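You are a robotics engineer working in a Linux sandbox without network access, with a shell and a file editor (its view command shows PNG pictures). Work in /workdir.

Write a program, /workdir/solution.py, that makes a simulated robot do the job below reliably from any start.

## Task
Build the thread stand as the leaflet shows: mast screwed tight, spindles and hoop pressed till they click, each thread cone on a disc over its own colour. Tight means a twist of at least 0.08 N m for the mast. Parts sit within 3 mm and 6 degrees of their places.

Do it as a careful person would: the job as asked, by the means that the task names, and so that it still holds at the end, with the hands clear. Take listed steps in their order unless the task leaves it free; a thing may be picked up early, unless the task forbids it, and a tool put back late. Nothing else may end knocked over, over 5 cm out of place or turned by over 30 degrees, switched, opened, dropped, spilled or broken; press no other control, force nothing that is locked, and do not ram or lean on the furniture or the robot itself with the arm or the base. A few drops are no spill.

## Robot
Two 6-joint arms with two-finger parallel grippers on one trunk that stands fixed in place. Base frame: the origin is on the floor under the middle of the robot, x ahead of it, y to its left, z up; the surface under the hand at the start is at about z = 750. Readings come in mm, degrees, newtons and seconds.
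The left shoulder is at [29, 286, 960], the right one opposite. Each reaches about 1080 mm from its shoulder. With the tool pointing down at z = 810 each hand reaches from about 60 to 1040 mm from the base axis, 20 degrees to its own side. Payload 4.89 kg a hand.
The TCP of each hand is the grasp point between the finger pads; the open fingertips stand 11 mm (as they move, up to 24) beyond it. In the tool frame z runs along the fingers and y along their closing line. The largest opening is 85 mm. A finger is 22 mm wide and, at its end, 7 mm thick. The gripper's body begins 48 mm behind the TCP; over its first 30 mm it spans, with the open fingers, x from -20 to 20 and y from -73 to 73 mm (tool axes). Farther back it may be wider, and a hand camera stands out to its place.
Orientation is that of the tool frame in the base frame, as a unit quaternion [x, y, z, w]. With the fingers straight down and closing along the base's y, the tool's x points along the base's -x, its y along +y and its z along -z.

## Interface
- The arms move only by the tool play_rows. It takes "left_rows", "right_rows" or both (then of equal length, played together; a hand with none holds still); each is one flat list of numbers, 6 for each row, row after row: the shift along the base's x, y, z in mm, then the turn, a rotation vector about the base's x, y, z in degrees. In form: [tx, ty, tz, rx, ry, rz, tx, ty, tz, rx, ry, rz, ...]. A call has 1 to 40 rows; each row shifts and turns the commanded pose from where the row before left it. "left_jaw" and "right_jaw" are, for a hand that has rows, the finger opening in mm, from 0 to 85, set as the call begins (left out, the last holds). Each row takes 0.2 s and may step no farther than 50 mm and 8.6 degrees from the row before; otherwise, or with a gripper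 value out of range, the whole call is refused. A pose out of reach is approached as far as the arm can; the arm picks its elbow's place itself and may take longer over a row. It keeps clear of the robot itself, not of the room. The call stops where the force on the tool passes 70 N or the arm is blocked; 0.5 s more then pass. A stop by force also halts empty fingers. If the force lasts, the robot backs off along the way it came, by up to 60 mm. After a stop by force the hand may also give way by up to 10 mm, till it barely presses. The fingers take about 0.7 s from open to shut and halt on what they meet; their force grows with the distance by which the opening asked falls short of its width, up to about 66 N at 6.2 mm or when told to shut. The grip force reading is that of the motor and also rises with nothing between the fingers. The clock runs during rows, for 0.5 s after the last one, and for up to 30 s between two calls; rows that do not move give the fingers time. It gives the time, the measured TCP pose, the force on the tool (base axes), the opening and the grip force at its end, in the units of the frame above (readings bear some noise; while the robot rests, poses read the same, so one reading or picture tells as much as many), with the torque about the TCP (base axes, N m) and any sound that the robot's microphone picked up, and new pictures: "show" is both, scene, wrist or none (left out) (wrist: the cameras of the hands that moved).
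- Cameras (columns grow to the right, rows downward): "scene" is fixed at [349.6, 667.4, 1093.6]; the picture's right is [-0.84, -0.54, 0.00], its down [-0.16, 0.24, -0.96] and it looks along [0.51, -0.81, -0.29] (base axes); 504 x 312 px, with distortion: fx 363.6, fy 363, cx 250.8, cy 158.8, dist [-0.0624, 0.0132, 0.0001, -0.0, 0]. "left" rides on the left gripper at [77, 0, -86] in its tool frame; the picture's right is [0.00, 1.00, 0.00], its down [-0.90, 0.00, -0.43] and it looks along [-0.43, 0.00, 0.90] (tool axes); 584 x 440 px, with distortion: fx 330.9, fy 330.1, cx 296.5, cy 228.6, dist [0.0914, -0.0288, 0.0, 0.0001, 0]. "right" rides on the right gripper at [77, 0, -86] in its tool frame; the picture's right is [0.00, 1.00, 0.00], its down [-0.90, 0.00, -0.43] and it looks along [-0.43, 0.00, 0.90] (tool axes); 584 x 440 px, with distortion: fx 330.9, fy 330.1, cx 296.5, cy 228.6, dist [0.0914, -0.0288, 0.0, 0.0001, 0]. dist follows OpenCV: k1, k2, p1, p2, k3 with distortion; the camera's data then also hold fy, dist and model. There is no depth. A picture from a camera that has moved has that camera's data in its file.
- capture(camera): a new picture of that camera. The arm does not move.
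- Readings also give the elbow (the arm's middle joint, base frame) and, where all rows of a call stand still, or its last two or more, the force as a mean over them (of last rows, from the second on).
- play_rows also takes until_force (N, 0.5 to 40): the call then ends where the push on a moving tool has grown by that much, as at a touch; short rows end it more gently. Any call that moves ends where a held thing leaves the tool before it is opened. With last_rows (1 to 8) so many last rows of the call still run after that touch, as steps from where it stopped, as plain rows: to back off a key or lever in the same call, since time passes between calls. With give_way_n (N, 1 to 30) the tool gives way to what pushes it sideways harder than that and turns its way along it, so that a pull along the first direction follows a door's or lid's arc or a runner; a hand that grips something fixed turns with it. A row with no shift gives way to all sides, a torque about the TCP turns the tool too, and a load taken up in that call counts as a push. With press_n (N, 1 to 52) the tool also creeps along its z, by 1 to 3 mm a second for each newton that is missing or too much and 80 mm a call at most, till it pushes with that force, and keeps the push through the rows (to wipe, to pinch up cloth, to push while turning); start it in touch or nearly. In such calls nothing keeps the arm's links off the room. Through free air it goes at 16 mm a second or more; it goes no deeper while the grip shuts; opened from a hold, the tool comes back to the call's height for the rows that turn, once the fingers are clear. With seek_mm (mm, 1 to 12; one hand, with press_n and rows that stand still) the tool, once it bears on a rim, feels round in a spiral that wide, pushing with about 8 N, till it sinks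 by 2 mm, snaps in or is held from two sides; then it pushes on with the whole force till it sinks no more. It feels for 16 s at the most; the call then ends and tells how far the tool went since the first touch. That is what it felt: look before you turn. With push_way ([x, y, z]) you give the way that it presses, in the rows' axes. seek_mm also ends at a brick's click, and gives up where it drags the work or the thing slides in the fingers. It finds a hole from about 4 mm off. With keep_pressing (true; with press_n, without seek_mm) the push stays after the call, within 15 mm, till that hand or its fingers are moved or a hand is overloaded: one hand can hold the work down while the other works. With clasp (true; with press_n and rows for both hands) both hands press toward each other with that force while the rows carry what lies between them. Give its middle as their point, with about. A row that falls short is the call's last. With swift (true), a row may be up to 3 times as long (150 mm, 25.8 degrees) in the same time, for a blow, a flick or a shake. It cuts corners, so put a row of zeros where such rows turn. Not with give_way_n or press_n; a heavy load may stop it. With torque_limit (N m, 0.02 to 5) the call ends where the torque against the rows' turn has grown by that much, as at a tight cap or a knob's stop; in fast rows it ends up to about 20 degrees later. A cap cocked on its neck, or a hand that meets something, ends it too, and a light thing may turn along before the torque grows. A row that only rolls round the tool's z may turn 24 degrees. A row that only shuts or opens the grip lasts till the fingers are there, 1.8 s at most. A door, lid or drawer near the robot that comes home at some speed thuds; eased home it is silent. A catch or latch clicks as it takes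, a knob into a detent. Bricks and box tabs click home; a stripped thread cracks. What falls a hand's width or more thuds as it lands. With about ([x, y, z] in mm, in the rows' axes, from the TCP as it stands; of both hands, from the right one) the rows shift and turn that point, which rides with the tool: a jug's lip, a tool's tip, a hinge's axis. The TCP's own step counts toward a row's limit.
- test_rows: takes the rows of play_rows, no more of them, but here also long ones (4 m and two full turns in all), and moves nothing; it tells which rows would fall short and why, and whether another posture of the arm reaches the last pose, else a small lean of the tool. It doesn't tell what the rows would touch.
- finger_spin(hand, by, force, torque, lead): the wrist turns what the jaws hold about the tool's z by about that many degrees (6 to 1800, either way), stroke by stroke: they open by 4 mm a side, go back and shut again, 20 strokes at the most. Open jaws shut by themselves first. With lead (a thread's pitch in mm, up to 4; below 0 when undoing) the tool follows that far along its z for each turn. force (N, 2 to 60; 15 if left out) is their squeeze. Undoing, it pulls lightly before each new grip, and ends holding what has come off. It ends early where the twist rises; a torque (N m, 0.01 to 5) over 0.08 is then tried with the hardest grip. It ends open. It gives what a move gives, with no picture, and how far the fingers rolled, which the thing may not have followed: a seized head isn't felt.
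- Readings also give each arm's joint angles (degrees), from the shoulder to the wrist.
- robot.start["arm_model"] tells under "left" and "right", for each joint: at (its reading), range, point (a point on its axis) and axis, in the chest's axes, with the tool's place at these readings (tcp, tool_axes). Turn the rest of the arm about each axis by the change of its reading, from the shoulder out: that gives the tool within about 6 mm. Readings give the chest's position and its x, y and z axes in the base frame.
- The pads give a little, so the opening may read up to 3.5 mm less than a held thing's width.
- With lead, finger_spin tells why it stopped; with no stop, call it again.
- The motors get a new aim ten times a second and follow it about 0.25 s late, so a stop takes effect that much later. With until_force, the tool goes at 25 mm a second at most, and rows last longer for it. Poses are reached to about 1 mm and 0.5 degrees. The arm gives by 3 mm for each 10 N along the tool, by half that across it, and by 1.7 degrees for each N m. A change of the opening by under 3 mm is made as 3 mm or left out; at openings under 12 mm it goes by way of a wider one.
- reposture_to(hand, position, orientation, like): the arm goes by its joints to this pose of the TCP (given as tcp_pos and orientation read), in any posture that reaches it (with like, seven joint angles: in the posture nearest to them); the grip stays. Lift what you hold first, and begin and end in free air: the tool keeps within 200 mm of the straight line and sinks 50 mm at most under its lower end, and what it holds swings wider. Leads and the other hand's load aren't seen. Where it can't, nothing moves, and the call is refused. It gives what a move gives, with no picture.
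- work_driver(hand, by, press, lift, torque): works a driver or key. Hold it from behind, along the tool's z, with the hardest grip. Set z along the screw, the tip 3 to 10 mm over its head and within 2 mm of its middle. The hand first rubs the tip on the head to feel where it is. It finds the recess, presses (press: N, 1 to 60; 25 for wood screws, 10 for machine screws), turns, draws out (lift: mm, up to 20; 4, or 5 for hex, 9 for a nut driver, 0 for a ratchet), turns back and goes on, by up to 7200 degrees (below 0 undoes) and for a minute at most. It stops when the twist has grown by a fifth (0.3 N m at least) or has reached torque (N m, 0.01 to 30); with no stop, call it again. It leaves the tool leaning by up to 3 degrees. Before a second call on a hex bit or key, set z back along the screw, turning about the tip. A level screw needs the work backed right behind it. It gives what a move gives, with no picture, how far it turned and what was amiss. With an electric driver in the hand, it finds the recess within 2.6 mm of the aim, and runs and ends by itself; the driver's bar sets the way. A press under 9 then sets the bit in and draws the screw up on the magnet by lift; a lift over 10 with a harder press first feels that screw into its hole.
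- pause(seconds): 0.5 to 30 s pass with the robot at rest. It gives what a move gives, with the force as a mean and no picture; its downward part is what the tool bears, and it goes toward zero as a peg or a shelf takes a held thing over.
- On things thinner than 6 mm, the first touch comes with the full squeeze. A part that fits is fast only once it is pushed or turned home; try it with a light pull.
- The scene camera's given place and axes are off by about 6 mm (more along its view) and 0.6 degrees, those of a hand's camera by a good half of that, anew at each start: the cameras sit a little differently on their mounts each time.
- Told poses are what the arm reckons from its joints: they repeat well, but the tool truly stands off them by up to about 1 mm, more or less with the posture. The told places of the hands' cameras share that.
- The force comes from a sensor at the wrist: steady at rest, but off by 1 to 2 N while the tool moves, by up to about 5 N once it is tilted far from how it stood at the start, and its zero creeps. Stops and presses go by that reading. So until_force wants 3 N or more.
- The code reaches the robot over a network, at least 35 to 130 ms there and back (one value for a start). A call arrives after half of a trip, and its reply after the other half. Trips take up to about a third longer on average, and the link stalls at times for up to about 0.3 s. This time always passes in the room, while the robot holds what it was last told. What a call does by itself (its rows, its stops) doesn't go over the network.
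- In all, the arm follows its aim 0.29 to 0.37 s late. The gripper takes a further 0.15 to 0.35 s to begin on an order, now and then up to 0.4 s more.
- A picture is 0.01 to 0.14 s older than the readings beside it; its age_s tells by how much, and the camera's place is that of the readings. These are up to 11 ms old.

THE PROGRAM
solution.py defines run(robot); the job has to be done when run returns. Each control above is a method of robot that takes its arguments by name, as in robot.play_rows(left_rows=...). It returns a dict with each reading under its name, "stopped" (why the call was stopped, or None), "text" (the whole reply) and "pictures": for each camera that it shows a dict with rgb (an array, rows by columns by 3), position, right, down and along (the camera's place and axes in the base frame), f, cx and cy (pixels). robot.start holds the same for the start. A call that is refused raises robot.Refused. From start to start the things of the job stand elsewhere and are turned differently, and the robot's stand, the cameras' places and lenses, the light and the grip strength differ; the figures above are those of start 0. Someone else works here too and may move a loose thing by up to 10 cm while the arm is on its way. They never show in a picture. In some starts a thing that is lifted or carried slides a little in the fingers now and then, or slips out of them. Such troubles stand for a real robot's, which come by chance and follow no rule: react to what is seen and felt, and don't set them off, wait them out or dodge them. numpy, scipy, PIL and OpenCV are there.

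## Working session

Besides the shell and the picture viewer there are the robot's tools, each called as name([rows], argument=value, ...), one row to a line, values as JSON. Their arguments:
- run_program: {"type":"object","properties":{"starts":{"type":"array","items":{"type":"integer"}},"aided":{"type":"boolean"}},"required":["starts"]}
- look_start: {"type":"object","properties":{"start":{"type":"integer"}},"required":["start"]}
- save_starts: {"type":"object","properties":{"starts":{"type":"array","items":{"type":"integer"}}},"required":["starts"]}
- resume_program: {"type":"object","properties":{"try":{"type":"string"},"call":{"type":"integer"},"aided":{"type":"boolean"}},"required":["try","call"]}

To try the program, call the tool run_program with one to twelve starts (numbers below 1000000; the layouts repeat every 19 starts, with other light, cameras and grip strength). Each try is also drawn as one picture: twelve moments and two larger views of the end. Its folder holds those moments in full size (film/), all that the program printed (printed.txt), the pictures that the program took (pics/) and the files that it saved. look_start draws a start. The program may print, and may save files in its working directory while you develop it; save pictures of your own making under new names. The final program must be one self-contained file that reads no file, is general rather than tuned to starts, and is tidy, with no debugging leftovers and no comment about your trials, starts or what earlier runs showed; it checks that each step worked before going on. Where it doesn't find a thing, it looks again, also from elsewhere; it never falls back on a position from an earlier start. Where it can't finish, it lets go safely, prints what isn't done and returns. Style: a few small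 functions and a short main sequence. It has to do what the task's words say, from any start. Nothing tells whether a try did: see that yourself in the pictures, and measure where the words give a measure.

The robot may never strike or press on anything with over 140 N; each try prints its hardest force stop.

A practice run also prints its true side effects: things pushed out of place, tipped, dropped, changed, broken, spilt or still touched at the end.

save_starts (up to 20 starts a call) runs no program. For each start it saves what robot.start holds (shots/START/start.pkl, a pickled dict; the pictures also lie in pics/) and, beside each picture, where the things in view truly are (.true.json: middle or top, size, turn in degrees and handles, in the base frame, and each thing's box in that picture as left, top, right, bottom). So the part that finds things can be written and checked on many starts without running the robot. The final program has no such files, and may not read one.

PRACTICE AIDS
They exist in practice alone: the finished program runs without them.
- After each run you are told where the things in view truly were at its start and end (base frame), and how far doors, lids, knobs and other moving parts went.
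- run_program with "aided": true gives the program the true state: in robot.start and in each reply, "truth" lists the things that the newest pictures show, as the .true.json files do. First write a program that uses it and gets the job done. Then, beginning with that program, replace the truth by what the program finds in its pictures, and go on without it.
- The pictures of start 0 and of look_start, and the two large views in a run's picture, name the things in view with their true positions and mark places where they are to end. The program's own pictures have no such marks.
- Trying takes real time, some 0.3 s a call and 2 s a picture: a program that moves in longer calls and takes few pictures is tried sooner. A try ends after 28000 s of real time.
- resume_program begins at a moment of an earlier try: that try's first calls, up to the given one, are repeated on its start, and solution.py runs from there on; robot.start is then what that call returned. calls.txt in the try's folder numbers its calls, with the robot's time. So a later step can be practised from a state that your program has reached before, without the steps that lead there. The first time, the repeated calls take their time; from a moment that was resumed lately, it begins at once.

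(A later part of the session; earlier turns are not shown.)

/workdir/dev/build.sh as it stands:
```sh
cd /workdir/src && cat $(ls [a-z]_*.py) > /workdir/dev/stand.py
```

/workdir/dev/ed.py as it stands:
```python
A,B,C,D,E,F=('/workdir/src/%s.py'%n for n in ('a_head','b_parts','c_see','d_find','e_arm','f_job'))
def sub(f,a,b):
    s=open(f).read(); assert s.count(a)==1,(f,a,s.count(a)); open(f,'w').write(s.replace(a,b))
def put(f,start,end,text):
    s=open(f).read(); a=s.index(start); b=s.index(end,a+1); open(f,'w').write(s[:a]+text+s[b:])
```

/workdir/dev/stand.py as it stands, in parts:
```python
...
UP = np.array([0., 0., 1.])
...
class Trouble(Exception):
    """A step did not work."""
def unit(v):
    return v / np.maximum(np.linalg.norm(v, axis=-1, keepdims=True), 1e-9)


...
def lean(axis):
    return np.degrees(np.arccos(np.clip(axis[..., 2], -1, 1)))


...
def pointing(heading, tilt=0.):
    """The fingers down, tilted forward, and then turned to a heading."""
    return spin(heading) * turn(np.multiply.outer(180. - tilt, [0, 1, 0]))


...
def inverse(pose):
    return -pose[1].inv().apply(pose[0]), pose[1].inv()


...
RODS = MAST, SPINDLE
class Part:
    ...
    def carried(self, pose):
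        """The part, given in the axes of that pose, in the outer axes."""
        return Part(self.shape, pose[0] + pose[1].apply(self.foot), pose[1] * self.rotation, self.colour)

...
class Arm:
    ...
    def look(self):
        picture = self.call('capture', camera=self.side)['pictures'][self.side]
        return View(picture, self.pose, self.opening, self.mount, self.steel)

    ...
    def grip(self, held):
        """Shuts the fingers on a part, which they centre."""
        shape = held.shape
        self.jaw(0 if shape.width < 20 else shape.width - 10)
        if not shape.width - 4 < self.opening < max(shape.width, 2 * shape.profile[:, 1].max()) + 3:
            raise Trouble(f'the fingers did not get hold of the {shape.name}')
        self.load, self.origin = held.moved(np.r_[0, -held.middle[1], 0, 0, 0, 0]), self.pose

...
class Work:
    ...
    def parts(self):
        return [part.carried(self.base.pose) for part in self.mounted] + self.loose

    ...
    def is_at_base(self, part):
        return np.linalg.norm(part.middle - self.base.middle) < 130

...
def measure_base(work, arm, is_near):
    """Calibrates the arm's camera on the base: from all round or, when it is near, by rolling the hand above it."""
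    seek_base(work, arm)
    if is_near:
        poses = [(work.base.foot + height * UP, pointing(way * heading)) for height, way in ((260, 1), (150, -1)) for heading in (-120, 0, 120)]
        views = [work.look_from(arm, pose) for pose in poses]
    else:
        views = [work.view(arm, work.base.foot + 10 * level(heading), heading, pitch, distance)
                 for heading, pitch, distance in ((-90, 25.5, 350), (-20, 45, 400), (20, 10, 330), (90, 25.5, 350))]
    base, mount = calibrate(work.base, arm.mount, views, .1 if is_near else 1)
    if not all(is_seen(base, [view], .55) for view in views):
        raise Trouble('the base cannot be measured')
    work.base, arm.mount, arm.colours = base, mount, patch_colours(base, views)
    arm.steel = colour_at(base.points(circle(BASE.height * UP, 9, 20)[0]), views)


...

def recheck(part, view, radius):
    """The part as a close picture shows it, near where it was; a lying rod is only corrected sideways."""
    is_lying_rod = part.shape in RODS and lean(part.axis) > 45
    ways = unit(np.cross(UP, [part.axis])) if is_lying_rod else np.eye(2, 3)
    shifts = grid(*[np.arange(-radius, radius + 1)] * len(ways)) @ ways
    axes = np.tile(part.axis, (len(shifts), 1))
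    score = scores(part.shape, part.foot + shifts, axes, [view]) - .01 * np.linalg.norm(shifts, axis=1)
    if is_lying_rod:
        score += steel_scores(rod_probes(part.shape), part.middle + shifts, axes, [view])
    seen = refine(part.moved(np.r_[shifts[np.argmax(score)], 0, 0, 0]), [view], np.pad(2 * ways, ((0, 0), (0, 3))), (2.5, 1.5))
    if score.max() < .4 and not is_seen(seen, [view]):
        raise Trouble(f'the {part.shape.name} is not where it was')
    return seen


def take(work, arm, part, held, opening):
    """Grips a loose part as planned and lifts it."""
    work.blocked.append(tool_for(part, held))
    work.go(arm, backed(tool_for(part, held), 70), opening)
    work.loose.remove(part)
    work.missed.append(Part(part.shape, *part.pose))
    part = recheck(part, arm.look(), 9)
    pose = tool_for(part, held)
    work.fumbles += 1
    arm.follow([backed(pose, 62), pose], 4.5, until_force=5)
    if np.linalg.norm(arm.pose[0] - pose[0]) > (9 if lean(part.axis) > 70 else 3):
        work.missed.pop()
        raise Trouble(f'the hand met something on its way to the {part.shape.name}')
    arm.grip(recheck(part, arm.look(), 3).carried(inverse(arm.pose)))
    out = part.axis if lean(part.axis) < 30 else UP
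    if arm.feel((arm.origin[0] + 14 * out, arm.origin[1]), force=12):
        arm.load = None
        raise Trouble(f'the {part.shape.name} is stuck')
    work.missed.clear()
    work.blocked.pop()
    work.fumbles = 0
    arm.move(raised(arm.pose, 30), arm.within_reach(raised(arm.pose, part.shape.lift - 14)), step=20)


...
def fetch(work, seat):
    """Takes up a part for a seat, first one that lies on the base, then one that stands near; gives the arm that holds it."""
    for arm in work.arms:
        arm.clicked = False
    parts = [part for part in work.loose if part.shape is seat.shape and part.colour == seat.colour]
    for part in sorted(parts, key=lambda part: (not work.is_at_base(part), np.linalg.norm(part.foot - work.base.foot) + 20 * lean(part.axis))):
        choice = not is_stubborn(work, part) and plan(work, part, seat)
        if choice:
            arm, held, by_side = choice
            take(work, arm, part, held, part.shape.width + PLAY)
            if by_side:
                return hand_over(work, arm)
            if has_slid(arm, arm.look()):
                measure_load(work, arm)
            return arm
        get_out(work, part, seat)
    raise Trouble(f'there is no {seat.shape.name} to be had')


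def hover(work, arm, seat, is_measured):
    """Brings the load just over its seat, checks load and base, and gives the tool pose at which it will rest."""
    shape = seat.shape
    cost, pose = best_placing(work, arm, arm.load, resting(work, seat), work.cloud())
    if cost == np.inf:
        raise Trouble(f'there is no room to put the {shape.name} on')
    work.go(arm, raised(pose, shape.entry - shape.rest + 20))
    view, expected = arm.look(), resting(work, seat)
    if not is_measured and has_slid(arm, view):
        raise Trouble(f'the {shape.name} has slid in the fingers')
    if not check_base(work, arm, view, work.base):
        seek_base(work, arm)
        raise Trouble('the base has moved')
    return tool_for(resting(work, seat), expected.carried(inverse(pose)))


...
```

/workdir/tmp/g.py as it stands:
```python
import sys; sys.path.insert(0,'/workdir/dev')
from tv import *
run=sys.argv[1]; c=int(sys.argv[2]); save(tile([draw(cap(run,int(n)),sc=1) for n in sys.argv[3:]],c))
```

run_program(starts=[208,209,210,211,212,213,217,220], aided=true)

```text
start 208: the program ran to its end; ended at 2003 s after 759 calls; force stops 0; side effects: none; picture: runs/044_start208/film.png
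truly, at the start (base frame, mm): thread stand base middle [818.0, 71.0, 768.0], turned -92.0 degrees; cone disc middle [628.0, 404.0, 762.0], turned 127.0 degrees; purple thread cone middle [877.0, 300.0, 792.0], turned -90.0 degrees; cone disc middle [650.0, 300.0, 763.0], turned -90.0 degrees; yellow thread cone middle [805.0, 368.0, 792.0], turned -90.0 degrees; cone disc middle [650.0, 232.0, 763.0], turned -90.0 degrees; green thread cone middle [908.0, 213.0, 792.0], turned 0.0 degrees; cone disc middle [711.0, 394.0, 763.0], turned 65.0 degrees; cream thread cone middle [805.0, 232.0, 792.0], turned -90.0 degrees; cone disc middle [722.0, 300.0, 763.0], turned -90.0 degrees; red thread cone middle [894.0, 389.0, 792.0], turned -138.0 degrees; cone disc middle [722.0, 232.0, 763.0], turned -90.0 degrees; blue thread cone middle [783.0, 300.0, 792.0], turned -24.0 degrees; spindle middle [793.0, -102.0, 813.0], turned -91.0 degrees; spindle middle [792.0, -152.0, 813.0], turned -91.0 degrees; spindle middle [791.0, -202.0, 813.0], turned -91.0 degrees
truly, at the end (base frame, mm): thread stand base middle [696.0, 64.0, 768.0], turned -87.0 degrees; cone disc middle [628.0, 404.0, 762.0], turned 127.0 degrees; purple thread cone middle [877.0, 300.0, 792.0], turned -90.0 degrees; cone disc middle [650.0, 300.0, 763.0], turned -90.0 degrees; yellow thread cone middle [805.0, 368.0, 792.0], turned -90.0 degrees; cone disc middle [650.0, 232.0, 763.0], turned -90.0 degrees; green thread cone middle [908.0, 213.0, 792.0], turned 0.0 degrees; cone disc middle [711.0, 394.0, 763.0], turned 65.0 degrees; cream thread cone middle [805.0, 232.0, 792.0], turned -90.0 degrees; cone disc middle [722.0, 300.0, 763.0], turned -90.0 degrees; red thread cone middle [894.0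, 389.0, 792.0], turned -138.0 degrees; cone disc middle [722.0, 232.0, 763.0], turned -90.0 degrees; blue thread cone middle [783.0, 300.0, 792.0], turned -24.0 degrees; spindle middle [872.0, -52.0, 757.0], turned 109.0 degrees; spindle middle [749.0, 100.0, 817.0], turned -77.0 degrees; spindle middle [754.0, 36.0, 817.0], turned -158.0 degrees
t420 Trouble: the spindle slipped out of the fingers.
t503 Trouble: the spindle has to be laid aside.
t829 Trouble: the spindle slipped out of the fingers.
t1187 Trouble: the spindle is not where it was.
t1263 Trouble: the spindle is not where it was.
^^^^
  File "/workdir/dev/harness.py", line 31, in play_rows
    return play(**kw)
  File "/workdir/dev/harness.py", line 40, in call
    if r['clock']>CONF.get('limit',3000): raise RuntimeError('cut off')
                                          ^^^^^^^^^^^^^^^^^^^^^^^^^^^^^
RuntimeError: cut off

start 209: the program ran to its end; ended at 1157 s after 421 calls; force stops 0; side effects: none; picture: runs/044_start209/film.png
truly, at the start (base frame, mm): thread stand base middle [826.0, -34.0, 768.0], turned -79.0 degrees; cone disc middle [650.0, 268.0, 763.0], turned -90.0 degrees; purple thread cone middle [877.0, 200.0, 792.0], turned -90.0 degrees; cone disc middle [650.0, 200.0, 763.0], turned -90.0 degrees; yellow thread cone middle [805.0, 268.0, 792.0], turned -90.0 degrees; cone disc middle [635.0, 126.0, 763.0], turned 176.0 degrees; green thread cone middle [877.0, 132.0, 792.0], turned -90.0 degrees; cone disc middle [712.0, 277.0, 763.0], turned -155.0 degrees; cream thread cone middle [805.0, 132.0, 792.0], turned -90.0 degrees; cone disc middle [722.0, 200.0, 763.0], turned -90.0 degrees; red thread cone middle [860.0, 283.0, 792.0], turned 86.0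 degrees; cone disc middle [722.0, 132.0, 763.0], turned -90.0 degrees; blue thread cone middle [805.0, 200.0, 792.0], turned -90.0 degrees; spindle middle [765.0, -200.0, 813.0], turned -90.0 degrees; spindle middle [765.0, -250.0, 813.0], turned -90.0 degrees; spindle middle [765.0, -300.0, 813.0], turned -90.0 degrees
truly, at the end (base frame, mm): thread stand base middle [724.0, -31.0, 768.0], turned -75.0 degrees; cone disc middle [650.0, 268.0, 763.0], turned -90.0 degrees; purple thread cone middle [877.0, 200.0, 792.0], turned -90.0 degrees; cone disc middle [650.0, 200.0, 763.0], turned -90.0 degrees; yellow thread cone middle [805.0, 268.0, 792.0], turned -90.0 degrees; cone disc middle [635.0, 126.0, 763.0], turned 176.0 degrees; green thread cone middle [877.0, 132.0, 792.0], turned -90.0 degrees; cone disc middle [712.0, 277.0, 763.0], turned -155.0 degrees; cream thread cone middle [805.0, 132.0, 792.0], turned -90.0 degrees; red thread cone middle [860.0, 283.0, 792.0], turned 86.0 degrees; cone disc middle [722.0, 132.0, 763.0], turned -90.0 degrees; blue thread cone middle [805.0, 200.0, 792.0], turned -90.0 degrees; spindle middle [707.0, 31.0, 817.0], turned -65.0 degrees; spindle middle [662.0, -15.0, 817.0], turned -178.0 degrees; spindle middle [678.0, -76.0, 817.0], turned -85.0 degrees; spindle middle [769.0, 15.0, 817.0], turned -45.0 degrees
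t515 Trouble: the spindle slipped out of the fingers.
t674 Trouble: the spindle slipped out of the fingers.
t1147 The stand is built.

start 210: the program ran to its end; ended at 983 s after 344 calls; force stops 0; side effects: none; picture: runs/044_start210/film.png
truly, at the start (base frame, mm): thread stand base middle [718.0, 33.0, 768.0], turned -91.0 degrees; cone disc middle [547.0, 325.0, 763.0], turned -90.0 degrees; purple thread cone middle [756.0, 258.0, 792.0], turned 3.0 degrees; cone disc middle [546.0, 257.0, 763.0], turned -90.0 degrees; yellow thread cone middle [689.0, 343.0, 792.0], turned -72.0 degrees; cone disc middle [546.0, 189.0, 763.0], turned -90.0 degrees; green thread cone middle [773.0, 188.0, 792.0], turned -90.0 degrees; cone disc middle [619.0, 325.0, 763.0], turned -90.0 degrees; cream thread cone middle [701.0, 189.0, 792.0], turned -90.0 degrees; cone disc middle [618.0, 257.0, 763.0], turned -90.0 degrees; red thread cone middle [774.0, 324.0, 792.0], turned -90.0 degrees; cone disc middle [618.0, 189.0, 763.0], turned -90.0 degrees; blue thread cone middle [682.0, 277.0, 792.0], turned -113.0 degrees; spindle middle [661.0, -150.0, 813.0], turned -90.0 degrees; spindle middle [661.0, -200.0, 813.0], turned -90.0 degrees; spindle middle [661.0, -250.0, 813.0], turned -90.0 degrees
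truly, at the end (base frame, mm): thread stand base middle [718.0, 33.0, 768.0], turned -91.0 degrees; cone disc middle [547.0, 325.0, 763.0], turned -90.0 degrees; purple thread cone middle [756.0, 258.0, 792.0], turned 3.0 degrees; cone disc middle [546.0, 257.0, 763.0], turned -90.0 degrees; yellow thread cone middle [689.0, 343.0, 792.0], turned -72.0 degrees; cone disc middle [546.0, 189.0, 763.0], turned -90.0 degrees; green thread cone middle [773.0, 188.0, 792.0], turned -90.0 degrees; cone disc middle [619.0, 325.0, 763.0], turned -90.0 degrees; cream thread cone middle [701.0, 189.0, 792.0], turned -90.0 degrees; cone disc middle [618.0, 257.0, 763.0], turned -90.0 degrees; red thread cone middle [774.0, 324.0, 792.0], turned -90.0 degrees; cone disc middle [618.0, 189.0, 763.0], turned -90.0 degrees; blue thread cone middle [682.0, 277.0, 792.0], turned -113.0 degrees; spindle middle [663.0, 66.0, 817.0], turned -130.0 degrees; spindle middle [717.0, -30.0, 817.0], turned 46.0 degrees; spindle middle [662.0, 2.0, 817.0], turned -9.0 degrees
t559 Trouble: the spindle slipped out of the fingers.
t647 Trouble: the spindle slipped out of the fingers.
t973 The stand is built.

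start 211: the program ran to its end; ended at 1116 s after 376 calls; force stops 0; side effects: none; picture: runs/044_start211/film.png
truly, at the start (base frame, mm): thread stand base middle [719.0, -100.0, 768.0], turned 3.0 degrees; cone disc middle [550.0, 218.0, 763.0], turned -90.0 degrees; purple thread cone middle [777.0, 150.0, 792.0], turned -90.0 degrees; cone disc middle [550.0, 150.0, 763.0], turned -90.0 degrees; yellow thread cone middle [705.0, 218.0, 792.0], turned -90.0 degrees; cone disc middle [555.0, 68.0, 763.0], turned 12.0 degrees; green thread cone middle [825.0, 3.0, 768.0], turned 9.0 degrees; cone disc middle [622.0, 218.0, 763.0], turned -90.0 degrees; cream thread cone middle [705.0, 82.0, 792.0], turned -90.0 degrees; cone disc middle [622.0, 150.0, 763.0], turned -90.0 degrees; red thread cone middle [777.0, 218.0, 792.0], turned -90.0 degrees; cone disc middle [622.0, 82.0, 763.0], turned -90.0 degrees; blue thread cone middle [699.0, 141.0, 792.0], turned 92.0 degrees; spindle middle [665.0, -250.0, 813.0], turned -90.0 degrees; spindle middle [665.0, -300.0, 813.0], turned -90.0 degrees; spindle middle [665.0, -350.0, 813.0], turned -90.0 degrees
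truly, at the end (base frame, mm): thread stand base middle [672.0, -98.0, 768.0], turned -2.0 degrees; cone disc middle [550.0, 218.0, 763.0], turned -90.0 degrees; purple thread cone middle [777.0, 150.0, 792.0], turned -90.0 degrees; cone disc middle [550.0, 150.0, 763.0], turned -90.0 degrees; yellow thread cone middle [705.0, 218.0, 792.0], turned -90.0 degrees; cone disc middle [555.0, 68.0, 763.0], turned 12.0 degrees; green thread cone middle [825.0, 3.0, 768.0], turned 9.0 degrees; cone disc middle [622.0, 218.0, 763.0], turned -90.0 degrees; cream thread cone middle [705.0, 82.0, 792.0], turned -90.0 degrees; cone disc middle [622.0, 150.0, 763.0], turned -90.0 degrees; red thread cone middle [777.0, 218.0, 792.0], turned -90.0 degrees; cone disc middle [622.0, 82.0, 763.0], turned -90.0 degrees; blue thread cone middle [699.0, 141.0, 792.0], turned 92.0 degrees; spindle middle [642.0, -42.0, 817.0], turned -153.0 degrees; spindle middle [703.0, -155.0, 817.0], turned 47.0 degrees; spindle middle [608.0, -96.0, 817.0], turned -144.0 degrees
t539 Trouble: the spindle slipped out of the fingers.
t608 Trouble: the fingers did not get hold of the spindle.
t683 Trouble: the spindle has to be laid aside.
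t776 Trouble: the spindle slipped out of the fingers.
t1105 The stand is built.

start 212: the program ran to its end; ended at 1050 s after 376 calls; force stops 1, the hardest at 70 N; side effects: none; picture: runs/044_start212/film.png
truly, at the start (base frame, mm): thread stand base middle [814.0, -95.0, 768.0], turned -92.0 degrees; cone disc middle [650.0, 218.0, 763.0], turned -90.0 degrees; purple thread cone middle [877.0, 150.0, 792.0], turned -90.0 degrees; cone disc middle [633.0, 153.0, 763.0], turned -110.0 degrees; yellow thread cone middle [800.0, 249.0, 792.0], turned -14.0 degrees; cone disc middle [650.0, 82.0, 763.0], turned -90.0 degrees; green thread cone middle [877.0, 82.0, 792.0], turned -90.0 degrees; cone disc middle [722.0, 218.0, 763.0], turned -90.0 degrees; cream thread cone middle [805.0, 82.0, 792.0], turned -90.0 degrees; cone disc middle [722.0, 150.0, 763.0], turned -90.0 degrees; red thread cone middle [877.0, 218.0, 792.0], turned -90.0 degrees; cone disc middle [740.0, 88.0, 763.0], turned 64.0 degrees; blue thread cone middle [818.0, 189.0, 792.0], turned -5.0 degrees; spindle middle [765.0, -250.0, 813.0], turned -90.0 degrees; spindle middle [765.0, -300.0, 813.0], turned -90.0 degrees; spindle middle [765.0, -350.0, 813.0], turned -90.0 degrees
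truly, at the end (base frame, mm): thread stand base middle [677.0, -88.0, 768.0], turned -94.0 degrees; cone disc middle [650.0, 218.0, 763.0], turned -90.0 degrees; purple thread cone middle [877.0, 150.0, 792.0], turned -90.0 degrees; cone disc middle [633.0, 153.0, 763.0], turned -110.0 degrees; yellow thread cone middle [800.0, 249.0, 792.0], turned -14.0 degrees; cone disc middle [650.0, 82.0, 763.0], turned -90.0 degrees; green thread cone middle [877.0, 82.0, 792.0], turned -90.0 degrees; cone disc middle [722.0, 218.0, 763.0], turned -90.0 degrees; cream thread cone middle [805.0, 82.0, 792.0], turned -90.0 degrees; cone disc middle [722.0, 150.0, 763.0], turned -90.0 degrees; red thread cone middle [877.0, 218.0, 792.0], turned -90.0 degrees; cone disc middle [740.0, 88.0, 763.0], turned 64.0 degrees; blue thread cone middle [818.0, 189.0, 792.0], turned -5.0 degrees; spindle middle [681.0, -24.0, 817.0], turned -3.0 degrees; spindle middle [624.0, -52.0, 817.0], turned -124.0 degrees; spindle middle [620.0, -117.0, 817.0], turned -119.0 degrees
t490 Trouble: the spindle slipped out of the fingers.
t661 Trouble: the spindle slipped out of the fingers.
t907 Trouble: the fingers did not get hold of the spindle.
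t1039 The stand is built.

start 213: the program ran to its end; ended at 873 s after 305 calls; force stops 0; side effects: none; picture: runs/044_start213/film.png
truly, at the start (base frame, mm): thread stand base middle [753.0, 63.0, 768.0], turned 170.0 degrees; cone disc middle [605.0, 411.0, 760.0], turned -95.0 degrees; purple thread cone middle [827.0, 300.0, 792.0], turned -90.0 degrees; cone disc middle [600.0, 300.0, 763.0], turned -90.0 degrees; yellow thread cone middle [760.0, 381.0, 792.0], turned -160.0 degrees; cone disc middle [600.0, 232.0, 763.0], turned -90.0 degrees; green thread cone middle [827.0, 232.0, 792.0], turned -90.0 degrees; cone disc middle [672.0, 368.0, 763.0], turned -90.0 degrees; cream thread cone middle [755.0, 232.0, 792.0], turned -90.0 degrees; cone disc middle [672.0, 300.0, 763.0], turned -90.0 degrees; red thread cone middle [827.0, 368.0, 792.0], turned -90.0 degrees; cone disc middle [668.0, 219.0, 763.0], turned 13.0 degrees; blue thread cone middle [766.0, 297.0, 792.0], turned 24.0 degrees; spindle middle [715.0, -100.0, 813.0], turned -90.0 degrees; spindle middle [715.0, -150.0, 813.0], turned -90.0 degrees; spindle middle [715.0, -200.0, 813.0], turned -90.0 degrees
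truly, at the end (base frame, mm): thread stand base middle [703.0, 62.0, 768.0], turned 169.0 degrees; cone disc middle [605.0, 411.0, 760.0], turned -94.0 degrees; purple thread cone middle [828.0, 299.0, 792.0], turned -90.0 degrees; cone disc middle [601.0, 300.0, 763.0], turned -90.0 degrees; yellow thread cone middle [761.0, 380.0, 792.0], turned -160.0 degrees; cone disc middle [600.0, 232.0, 763.0], turned -90.0 degrees; green thread cone middle [828.0, 231.0, 792.0], turned -90.0 degrees; cone disc middle [673.0, 367.0, 763.0], turned -90.0 degrees; cream thread cone middle [756.0, 231.0, 792.0], turned -90.0 degrees; cone disc middle [673.0, 299.0, 763.0], turned -90.0 degrees; red thread cone middle [828.0, 367.0, 792.0], turned -90.0 degrees; cone disc middle [668.0, 218.0, 763.0], turned 12.0 degrees; blue thread cone middle [767.0, 296.0, 792.0], turned 24.0 degrees; spindle middle [682.0, 123.0, 817.0], turned -71.0 degrees; spindle middle [639.0, 75.0, 817.0], turned 157.0 degrees; spindle middle [766.0, 50.0, 817.0], turned -100.0 degrees
t480 Trouble: the spindle slipped out of the fingers.
t643 Trouble: the spindle slipped out of the fingers.
t863 The stand is built.

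start 217: the program ran to its end; ended at 864 s after 303 calls; force stops 0; side effects: none; picture: runs/044_start217/film.png
truly, at the start (base frame, mm): thread stand base middle [647.0, -36.0, 768.0], turned -100.0 degrees; cone disc middle [550.0, 268.0, 763.0], turned -90.0 degrees; purple thread cone middle [796.0, 225.0, 792.0], turned -91.0 degrees; cone disc middle [550.0, 200.0, 763.0], turned -90.0 degrees; yellow thread cone middle [705.0, 268.0, 792.0], turned -90.0 degrees; cone disc middle [538.0, 138.0, 763.0], turned 171.0 degrees; green thread cone middle [808.0, 106.0, 792.0], turned -70.0 degrees; cone disc middle [613.0, 298.0, 763.0], turned 27.0 degrees; cream thread cone middle [705.0, 132.0, 792.0], turned -90.0 degrees; cone disc middle [622.0, 200.0, 763.0], turned -90.0 degrees; red thread cone middle [803.0, 296.0, 792.0], turned 135.0 degrees; cone disc middle [622.0, 132.0, 763.0], turned -90.0 degrees; blue thread cone middle [705.0, 200.0, 792.0], turned -90.0 degrees; spindle middle [665.0, -200.0, 813.0], turned -90.0 degrees; spindle middle [665.0, -250.0, 813.0], turned -90.0 degrees; spindle middle [665.0, -300.0, 813.0], turned -90.0 degrees
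truly, at the end (base frame, mm): thread stand base middle [647.0, -36.0, 768.0], turned -100.0 degrees; cone disc middle [550.0, 268.0, 763.0], turned -90.0 degrees; purple thread cone middle [796.0, 225.0, 792.0], turned -91.0 degrees; cone disc middle [550.0, 200.0, 763.0], turned -90.0 degrees; yellow thread cone middle [705.0, 268.0, 792.0], turned -90.0 degrees; cone disc middle [538.0, 138.0, 763.0], turned 171.0 degrees; green thread cone middle [808.0, 106.0, 792.0], turned -70.0 degrees; cone disc middle [613.0, 298.0, 763.0], turned 27.0 degrees; cream thread cone middle [705.0, 132.0, 792.0], turned -90.0 degrees; cone disc middle [622.0, 200.0, 763.0], turned -90.0 degrees; red thread cone middle [803.0, 296.0, 792.0], turned 135.0 degrees; cone disc middle [622.0, 132.0, 763.0], turned -90.0 degrees; blue thread cone middle [705.0, 200.0, 792.0], turned -90.0 degrees; spindle middle [697.0, -77.0, 817.0], turned 65.0 degrees; spindle middle [658.0, 28.0, 817.0], turned 163.0 degrees; spindle middle [707.0, -13.0, 817.0], turned -110.0 degrees
t418 Trouble: the spindle slipped out of the fingers.
t490 Trouble: the spindle slipped out of the fingers.
t854 The stand is built.

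start 220: the program ran to its end; ended at 1005 s after 353 calls; force stops 0; side effects: none; picture: runs/044_start220/film.png
truly, at the start (base frame, mm): thread stand base middle [770.0, 20.0, 768.0], turned -88.0 degrees; cone disc middle [600.0, 332.0, 763.0], turned -90.0 degrees; purple thread cone middle [827.0, 264.0, 792.0], turned -90.0 degrees; cone disc middle [600.0, 264.0, 763.0], turned -90.0 degrees; yellow thread cone middle [755.0, 332.0, 792.0], turned -90.0 degrees; cone disc middle [601.0, 196.0, 763.0], turned -90.0 degrees; green thread cone middle [825.0, 186.0, 792.0], turned 7.0 degrees; cone disc middle [669.0, 350.0, 763.0], turned 96.0 degrees; cream thread cone middle [756.0, 196.0, 792.0], turned -90.0 degrees; cone disc middle [672.0, 264.0, 763.0], turned -90.0 degrees; red thread cone middle [827.0, 332.0, 792.0], turned -90.0 degrees; cone disc middle [698.0, 201.0, 763.0], turned 169.0 degrees; blue thread cone middle [738.0, 266.0, 792.0], turned 136.0 degrees; spindle middle [731.0, -147.0, 813.0], turned -91.0 degrees; spindle middle [730.0, -197.0, 813.0], turned -91.0 degrees; spindle middle [729.0, -247.0, 813.0], turned -91.0 degrees
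truly, at the end (base frame, mm): thread stand base middle [733.0, 19.0, 768.0], turned -86.0 degrees; cone disc middle [600.0, 332.0, 763.0], turned -90.0 degrees; purple thread cone middle [827.0, 264.0, 792.0], turned -90.0 degrees; cone disc middle [600.0, 264.0, 763.0], turned -90.0 degrees; yellow thread cone middle [755.0, 332.0, 792.0], turned -90.0 degrees; cone disc middle [601.0, 196.0, 763.0], turned -90.0 degrees; green thread cone middle [825.0, 186.0, 792.0], turned 7.0 degrees; cone disc middle [669.0, 350.0, 763.0], turned 96.0 degrees; cream thread cone middle [756.0, 196.0, 792.0], turned -90.0 degrees; cone disc middle [672.0, 264.0, 763.0], turned -90.0 degrees; red thread cone middle [827.0, 332.0, 792.0], turned -90.0 degrees; cone disc middle [698.0, 201.0, 763.0], turned 169.0 degrees; blue thread cone middle [738.0, 266.0, 792.0], turned 136.0 degrees; spindle middle [729.0, 83.0, 817.0], turned -10.0 degrees; spindle middle [676.0, 47.0, 818.0], turned -28.0 degrees; spindle middle [680.0, -18.0, 817.0], turned -9.0 degrees
t414 Trouble: the spindle slipped out of the fingers.
t687 Trouble: the spindle slipped out of the fingers.
t996 The stand is built.
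```

```bash
cd /workdir && cp old/solution_v2.py solution.py && dev/keep 044 && grep -n -E '^(found|settle_rod|plan|best_pinch|recheck|INJECT|PRINT|find_parts|lying_rods)' runs/044_start208/log.txt | awk -F: '$1>330' | cut -c1-190 | head -46
```

```text
5.8G	/workdir/keep
346:plan spindle[ 793.6 -152.9  762.0] l0 h0 err[ 0.6 -0.9  0.0] -> right held [ 0.0  0.0 88.5] t0 
349:recheck spindle[ 794.5 -152.7  762.0] l0 h0 err[ 1.5 -0.7  0.0] d[0.9 0.2] m0.49 
352:recheck spindle[ 794.7 -152.9  762.0] l0 h0 err[ 1.7 -0.9  0.0] d[ 0.1 -0.2] m0.57 
358:INJECT spindle 3 13
362:PRINT Trouble: the spindle slipped out of the fingers.
376:found spindle[ 849.2 -154.2  762.0] l0 h-0 err[57.2 47.8  0.0] m0.36[0.46, 0.1, 0.55]
377:find_parts spindle missing 1 at [772.1 -26.6] round 0 (6.9s)
378:lying_rods [741.0  27.4 771.9] 0.82 | [864.9 -53.2 759.9] 0.74 | [ 660.1 -182.5  772.8] 0.58 | [ 687.1 -125.4  763.8] 0.55 | [ 602.8 -165.7  766.8] 0.46 (2.0s)
391:settle_rod spindle[776.0 -21.5 768.5] l90 h-0 err[0.8 0.3 0.3] m0.38[0.24, -0.08, 0.6] axis[-0.57, 0.82, -0.0] (1.2s)
392:found spindle[776.0 -21.5 768.5] l90 h-0 err[0.8 0.3 0.3] m0.38[0.24, -0.08, 0.6]
393:plan spindle[776.0 -21.5 768.5] l90 h-0 err[0.8 0.3 0.3] -> right held [34.0  0.0 21.2] t90 side 
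396:recheck spindle[775.9 -21.5 768.5] l90 h-0 err[0.7 0.3 0.3] d[-0.1 -0.1] m0.45 
399:recheck spindle[777.5 -20.5 768.5] l90 h-0 err[2.2 1.3 0.3] d[1.5 1.1] m0.30 
442:plan spindle[ 849.2 -154.2  762.0] l0 h-0 err[57.2 47.8  0.0] -> right held [-0.0  0.0 88.5] t0 
446:recheck spindle[ 849.5 -153.5  762.0] l0 h-0 err[57.5 48.5  0.0] d[0.3 0.6] m0.65 
449:recheck spindle[ 849.6 -153.4  762.0] l0 h-0 err[57.6 48.6  0.0] d[0.1 0.1] m0.63 
480:plan spindle[ 792.7 -202.8  762.0] l0 h0 err[ 0.7 -0.8  0.0] -> right held [ 0.0 -0.0 88.5] t0 
483:recheck spindle[ 792.9 -202.0  762.0] l0 h0 err[ 0.9 -0.0  0.0] d[0.2 0.8] m0.59 
486:recheck spindle[ 793.1 -201.7  762.0] l0 h0 err[1.1 0.3 0.0] d[0.2 0.3] m0.68 
517:plan spindle[ 847.7 -204.0  762.0] l0 h0 err[ -24.3 -152.0   56.0] -> right held [ 0.0  0.0 88.5] t0 
520:recheck spindle[ 847.9 -204.3  762.0] l0 h0 err[ -24.1 -152.3   56.0] d[ 0.2 -0.3] m0.54 
523:recheck spindle[ 847.6 -204.6  762.0] l0 h0 err[ -24.4 -152.6   56.0] d[-0.3 -0.3] m0.54 
554:plan spindle[923.5 -39.6 761.0] l94 h1 err[ 2.2 -0.2  0.3] -> right held [-34.0  -0.0  17.4] t90 side 
557:recheck spindle[923.3 -39.1 761.0] l94 h1 err[2.0 0.3 0.3] d[-0.1  0.5] m0.34 
561:PRINT Trouble: the spindle is not where it was.
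575:find_parts spindle missing 1 at [883.5 -48.4] round 0 (6.0s)
576:lying_rods [885.5 -48.4 760.9] 0.74 | [ 689.2 -124.5  764.9] 0.50 | [ 710.8 -173.7  771.9] 0.44 | [1004.4  116.7  784.9] 0.41 (1.9s)
589:settle_rod spindle[924.7 -38.2 760.4] l93 h0 err[3.6 0.4 0.3] m0.33[0.05, -0.34, 0.38] axis[-0.96, -0.26, -0.06] (1.1s)
590:found spindle[924.7 -38.2 760.4] l93 h0 err[3.6 0.4 0.3] m0.33[0.05, -0.34, 0.38]
591:plan spindle[924.7 -38.2 760.4] l93 h0 err[3.6 0.4 0.3] -> right held [-34.0   0.0  23.0] t90 side 
594:recheck spindle[924.6 -38.0 760.4] l93 h0 err[3.5 0.6 0.3] d[-0.0  0.2] m0.32 
598:PRINT Trouble: the spindle is not where it was.
612:find_parts spindle missing 1 at [892.7 -71.1] round 0 (6.5s)
613:lying_rods [878.5 -49.8 758.9] 0.76 | [ 703.9 -119.0  765.9] 0.55 | [ 701.5 -101.4  764.0] 0.43 | [1002.7  102.0  783.0] 0.40 (2.0s)
626:settle_rod spindle[677.6 -73.2 772.6] l101 h-0 err[ -43.9 -147.2  -54.2] m0.13[-0.06, -0.04, 0.11] axis[0.64, -0.75, -0.19] (1.1s)
639:settle_rod spindle[1036.1  132.6  753.5] l53 h1 err[137.0 154.2  27.2] m0.05[0.06, 0.05, 0.14] axis[-0.53, -0.6, 0.6] (1.0s)
646:find_parts spindle missing 1 at [ 814.7 -157.5] round 0 (6.5s)
647:lying_rods [865.4 -54.8 759.9] 0.78 | [ 660.0 -188.4  764.0] 0.54 | [ 700.8 -121.3  765.9] 0.49 | [ 714.7 -121.7  771.9] 0.48 | [ 665.0 -207.7  765.9] 0.43 (2.1s)
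660:settle_rod spindle[ 656.0 -109.4  763.6] l91 h-1 err[ -96.6 -196.4  -54.8] m0.23[0.03, 0.38, 0.21] axis[0.03, -1.0, -0.03] (1.3s)
673:settle_rod spindle[ 746.0 -190.3  770.2] l96 h-0 err[-146.9  -92.1    7.9] m0.09[-0.01, -0.4, 0.14] axis[-0.41, 0.91, -0.1] (1.3s)
686:settle_rod spindle[ 603.4 -199.3  760.4] l88 h1 err[-218.1 -154.1    5.4] m0.10[-0.02, 0.05, 0.19] axis[0.99, -0.13, 0.04] (1.3s)
694:find_parts spindle missing 1 at [814.7  62.5] round 0 (7.0s)
695:lying_rods [ 685.8 -129.2  758.9] 0.57 | [854.0 -57.9 759.9] 0.55 | [ 711.8 -119.1  772.8] 0.53 | [642.9 -84.1 757.8] 0.47 | [655.3 -82.0 760.9] 0.44 (2.0s)
708:settle_rod spindle[ 744.9 -181.0  757.7] l84 h-1 err[-150.5  -84.0    6.4] m0.08[-0.04, -0.25, 0.12] axis[-0.46, 0.88, 0.11] (1.3s)
721:settle_rod spindle[612.4 -83.9 761.3] l90 h-0 err[ -90.6 -121.2  -55.6] m0.17[0.04, 0.05, 0.16] axis[1.0, -0.02, 0.0] (1.2s)
734:settle_rod spindle[615.0 -74.5 757.4] l83 h-0 err[ -89.4 -120.6  -53.2] m0.22[0.21, -0.01, 0.11] axis[0.97, -0.2, 0.13] (1.1s)
```

```bash
cd /workdir && sed -n 555,561p runs/044_start208/log.txt | cut -c1-170; grep -n -E '^(settle_rod|lying_rods)' runs/044_start208/log.txt | awk -F: '$1>734' | grep -E 'lying_rods|spindle\[ ?(9[12]|8[12])' | cut -c1-130 | head -14; sed -n 591,598p runs/044_start208/log.txt | grep picture; dev/py tmp/g.py 044_start208 4 $(sed -n '555,561p;591,598p' runs/044_start208/log.txt | grep picture | sed 's/.*#\([0-9]*\).*/\1/')
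```

```text
  #419 t1182 r play rows=19 jaw=23.8 [885.6 -49.3 845.3] h14 l4 F [-0.4  1.3  0.4] Mz -0.01 w 24.1 0.1 
  #420 picture
recheck spindle[923.3 -39.1 761.0] l94 h1 err[2.0 0.3 0.3] d[-0.1  0.5] m0.34 
  #421 t1187 r play until_force=5 rows=20 [888.9 -47.2 776.6] h14 l4 F [-0.2  0.8  0.5] Mz 0.01 w 24.1 0.1 
  #422 picture
is_seen False spindle[923.3 -38.8 761.0] l94 h1 err[2.0 0.6 0.3]  m0.13 [0.05, -0.39, 0.05]
PRINT Trouble: the spindle is not where it was.
743:lying_rods [ 656.0 -192.5  771.9] 0.55 | [ 693.2 -126.0  762.0] 0.54 | [ 704.0 -110.6  771.0] 0.49 | [ 661.7 -169.0  757.8] 0.
790:lying_rods [ 665.5 -202.8  784.8] 0.47 | [ 875.1 -552.8  790.9] 0.45 | [ 661.3 -212.7  769.8] 0.41 | [ 672.9 -210.9  769.8] 0.
851:lying_rods [ 704.5 -111.8  766.8] 0.65 | [ 639.2 -136.4  765.9] 0.63 | [ 677.9 -130.4  768.8] 0.54 | [644.7 -83.5 765.9] 0.50 
898:lying_rods [996.2 186.1 781.8] 0.40 (2.0s)
920:lying_rods [ 658.0 -188.8  767.8] 0.60 | [ 596.7 -166.6  772.8] 0.54 | [ 665.1 -208.1  764.9] 0.45 (2.1s)
  #448 picture
  #450 picture
```

View /workdir/tmp/a.png

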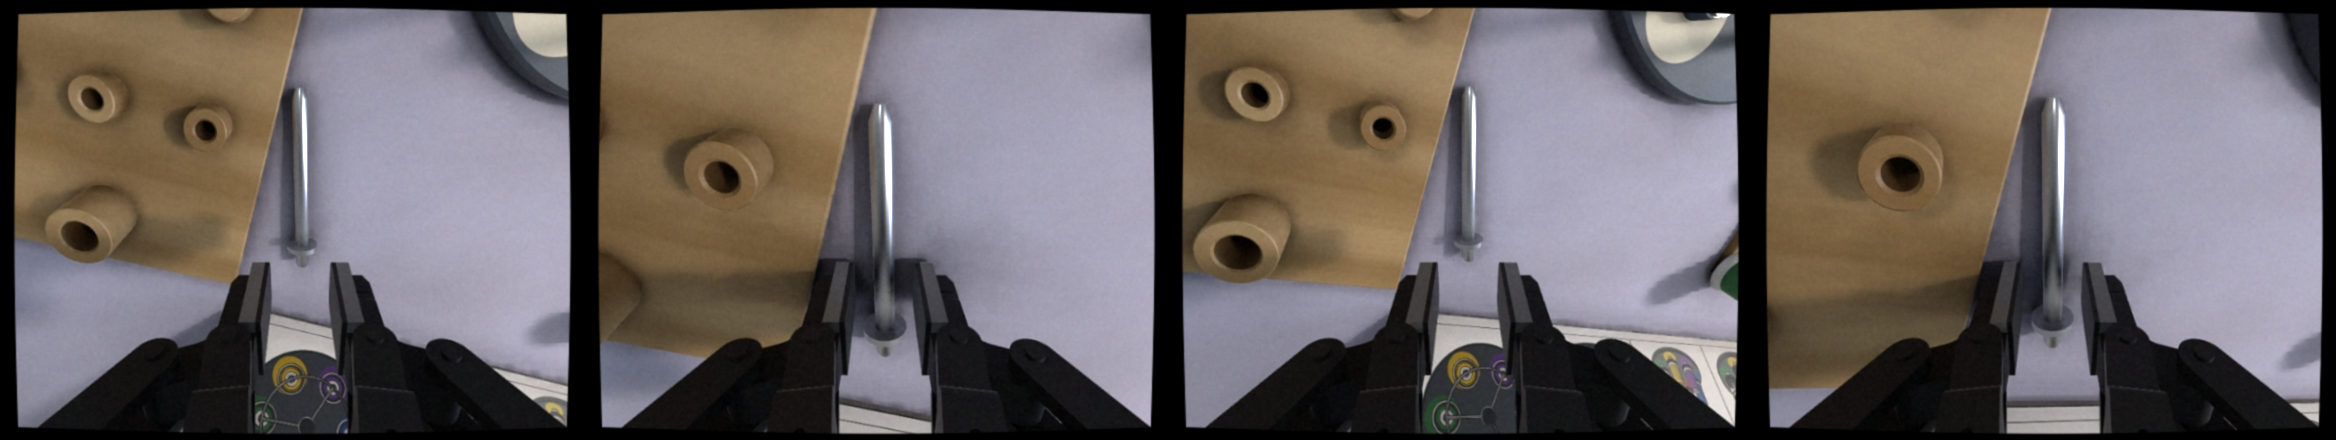

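```bash
cd /workdir && cat > tmp/e.py <<'EOF'
import sys
sys.path.insert(0,'/workdir/dev')
from ed import *
sub(F,'''def recheck(part, view, radius):''','''def is_lying_rod(part):
    return part.shape in RODS and lean(part.axis) > 45


def recheck(part, view, radius):''')
sub(F,'''    is_lying_rod = part.shape in RODS and lean(part.axis) > 45
    ways = unit(np.cross(UP, [part.axis])) if is_lying_rod else''','''    ways = unit(np.cross(UP, [part.axis])) if is_lying_rod(part) else''')
sub(F,'''    if is_lying_rod:
''','''    if is_lying_rod(part):
''')
sub(F,'''    arm.grip(recheck(part, arm.look(), 3).carried(inverse(arm.pose)))
''','''    if not is_lying_rod(part):
        part = recheck(part, arm.look(), 3)
    arm.grip(part.carried(inverse(arm.pose)))
''')
sub(F,"raise Trouble('the base has moved')","raise Trouble('the base is not seen where it was')")
sub(F,'''    for part in sorted(parts, key=lambda part: (not work.is_at_base(part), np.linalg.norm(part.foot - work.base.foot) + 20 * lean(part.axis))):
''','''    parts.sort(key=lambda part: (not work.is_at_base(part), np.linalg.norm(part.foot - work.base.foot) + 20 * lean(part.axis)))
    for part in parts:
''')
sub(F,'''        poses = [(work.base.foot + height * UP, pointing(way * heading)) for height, way in ((260, 1), (150, -1)) for heading in (-120, 0, 120)]
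''','''        poses = [(work.base.foot + height * UP, pointing(way * heading))
                 for height, way in ((260, 1), (150, -1)) for heading in (-120, 0, 120)]
''')
EOF
python3 tmp/e.py; sh dev/build.sh; echo '{}' > dev/conf.json; awk 'length($0)>140' dev/stand.py | wc -l; diff old/solution_v2.py dev/stand.py | grep -c '^[<>]'
(dev/py dev/mock.py 3 2>&1 | tail -2) & (dev/py dev/mock.py 11 3 2>&1 | tail -3); wait; (dev/py dev/mock.py 8 9 2>&1 | tail -3) & (dev/py dev/mock.py 2 15 2>&1 | tail -3); wait; cp dev/stand.py old/solution_v3.py; cp dev/stand.py solution.py; mkdir -p old/ctx12b; cp src/*.py old/ctx12b/
```

```text
0
68
t749 The stand is built.
layout 3 -1 0 parts 20 mounted 20 OK sim 756 tight 24
t242 Trouble: the spindle slipped out of the fingers.
t832 The stand is built.
layout 11 3 0 parts 20 mounted 20 OK sim 840 tight 15
t379 Trouble: the fingers did not get hold of the disc.
t759 The stand is built.
layout 8 9 0 parts 20 mounted 20 OK sim 766 tight 21
t585 Trouble: the cone slipped out of the fingers.
t848 The stand is built.
layout 2 15 0 parts 20 mounted 20 OK sim 856 tight 24
```

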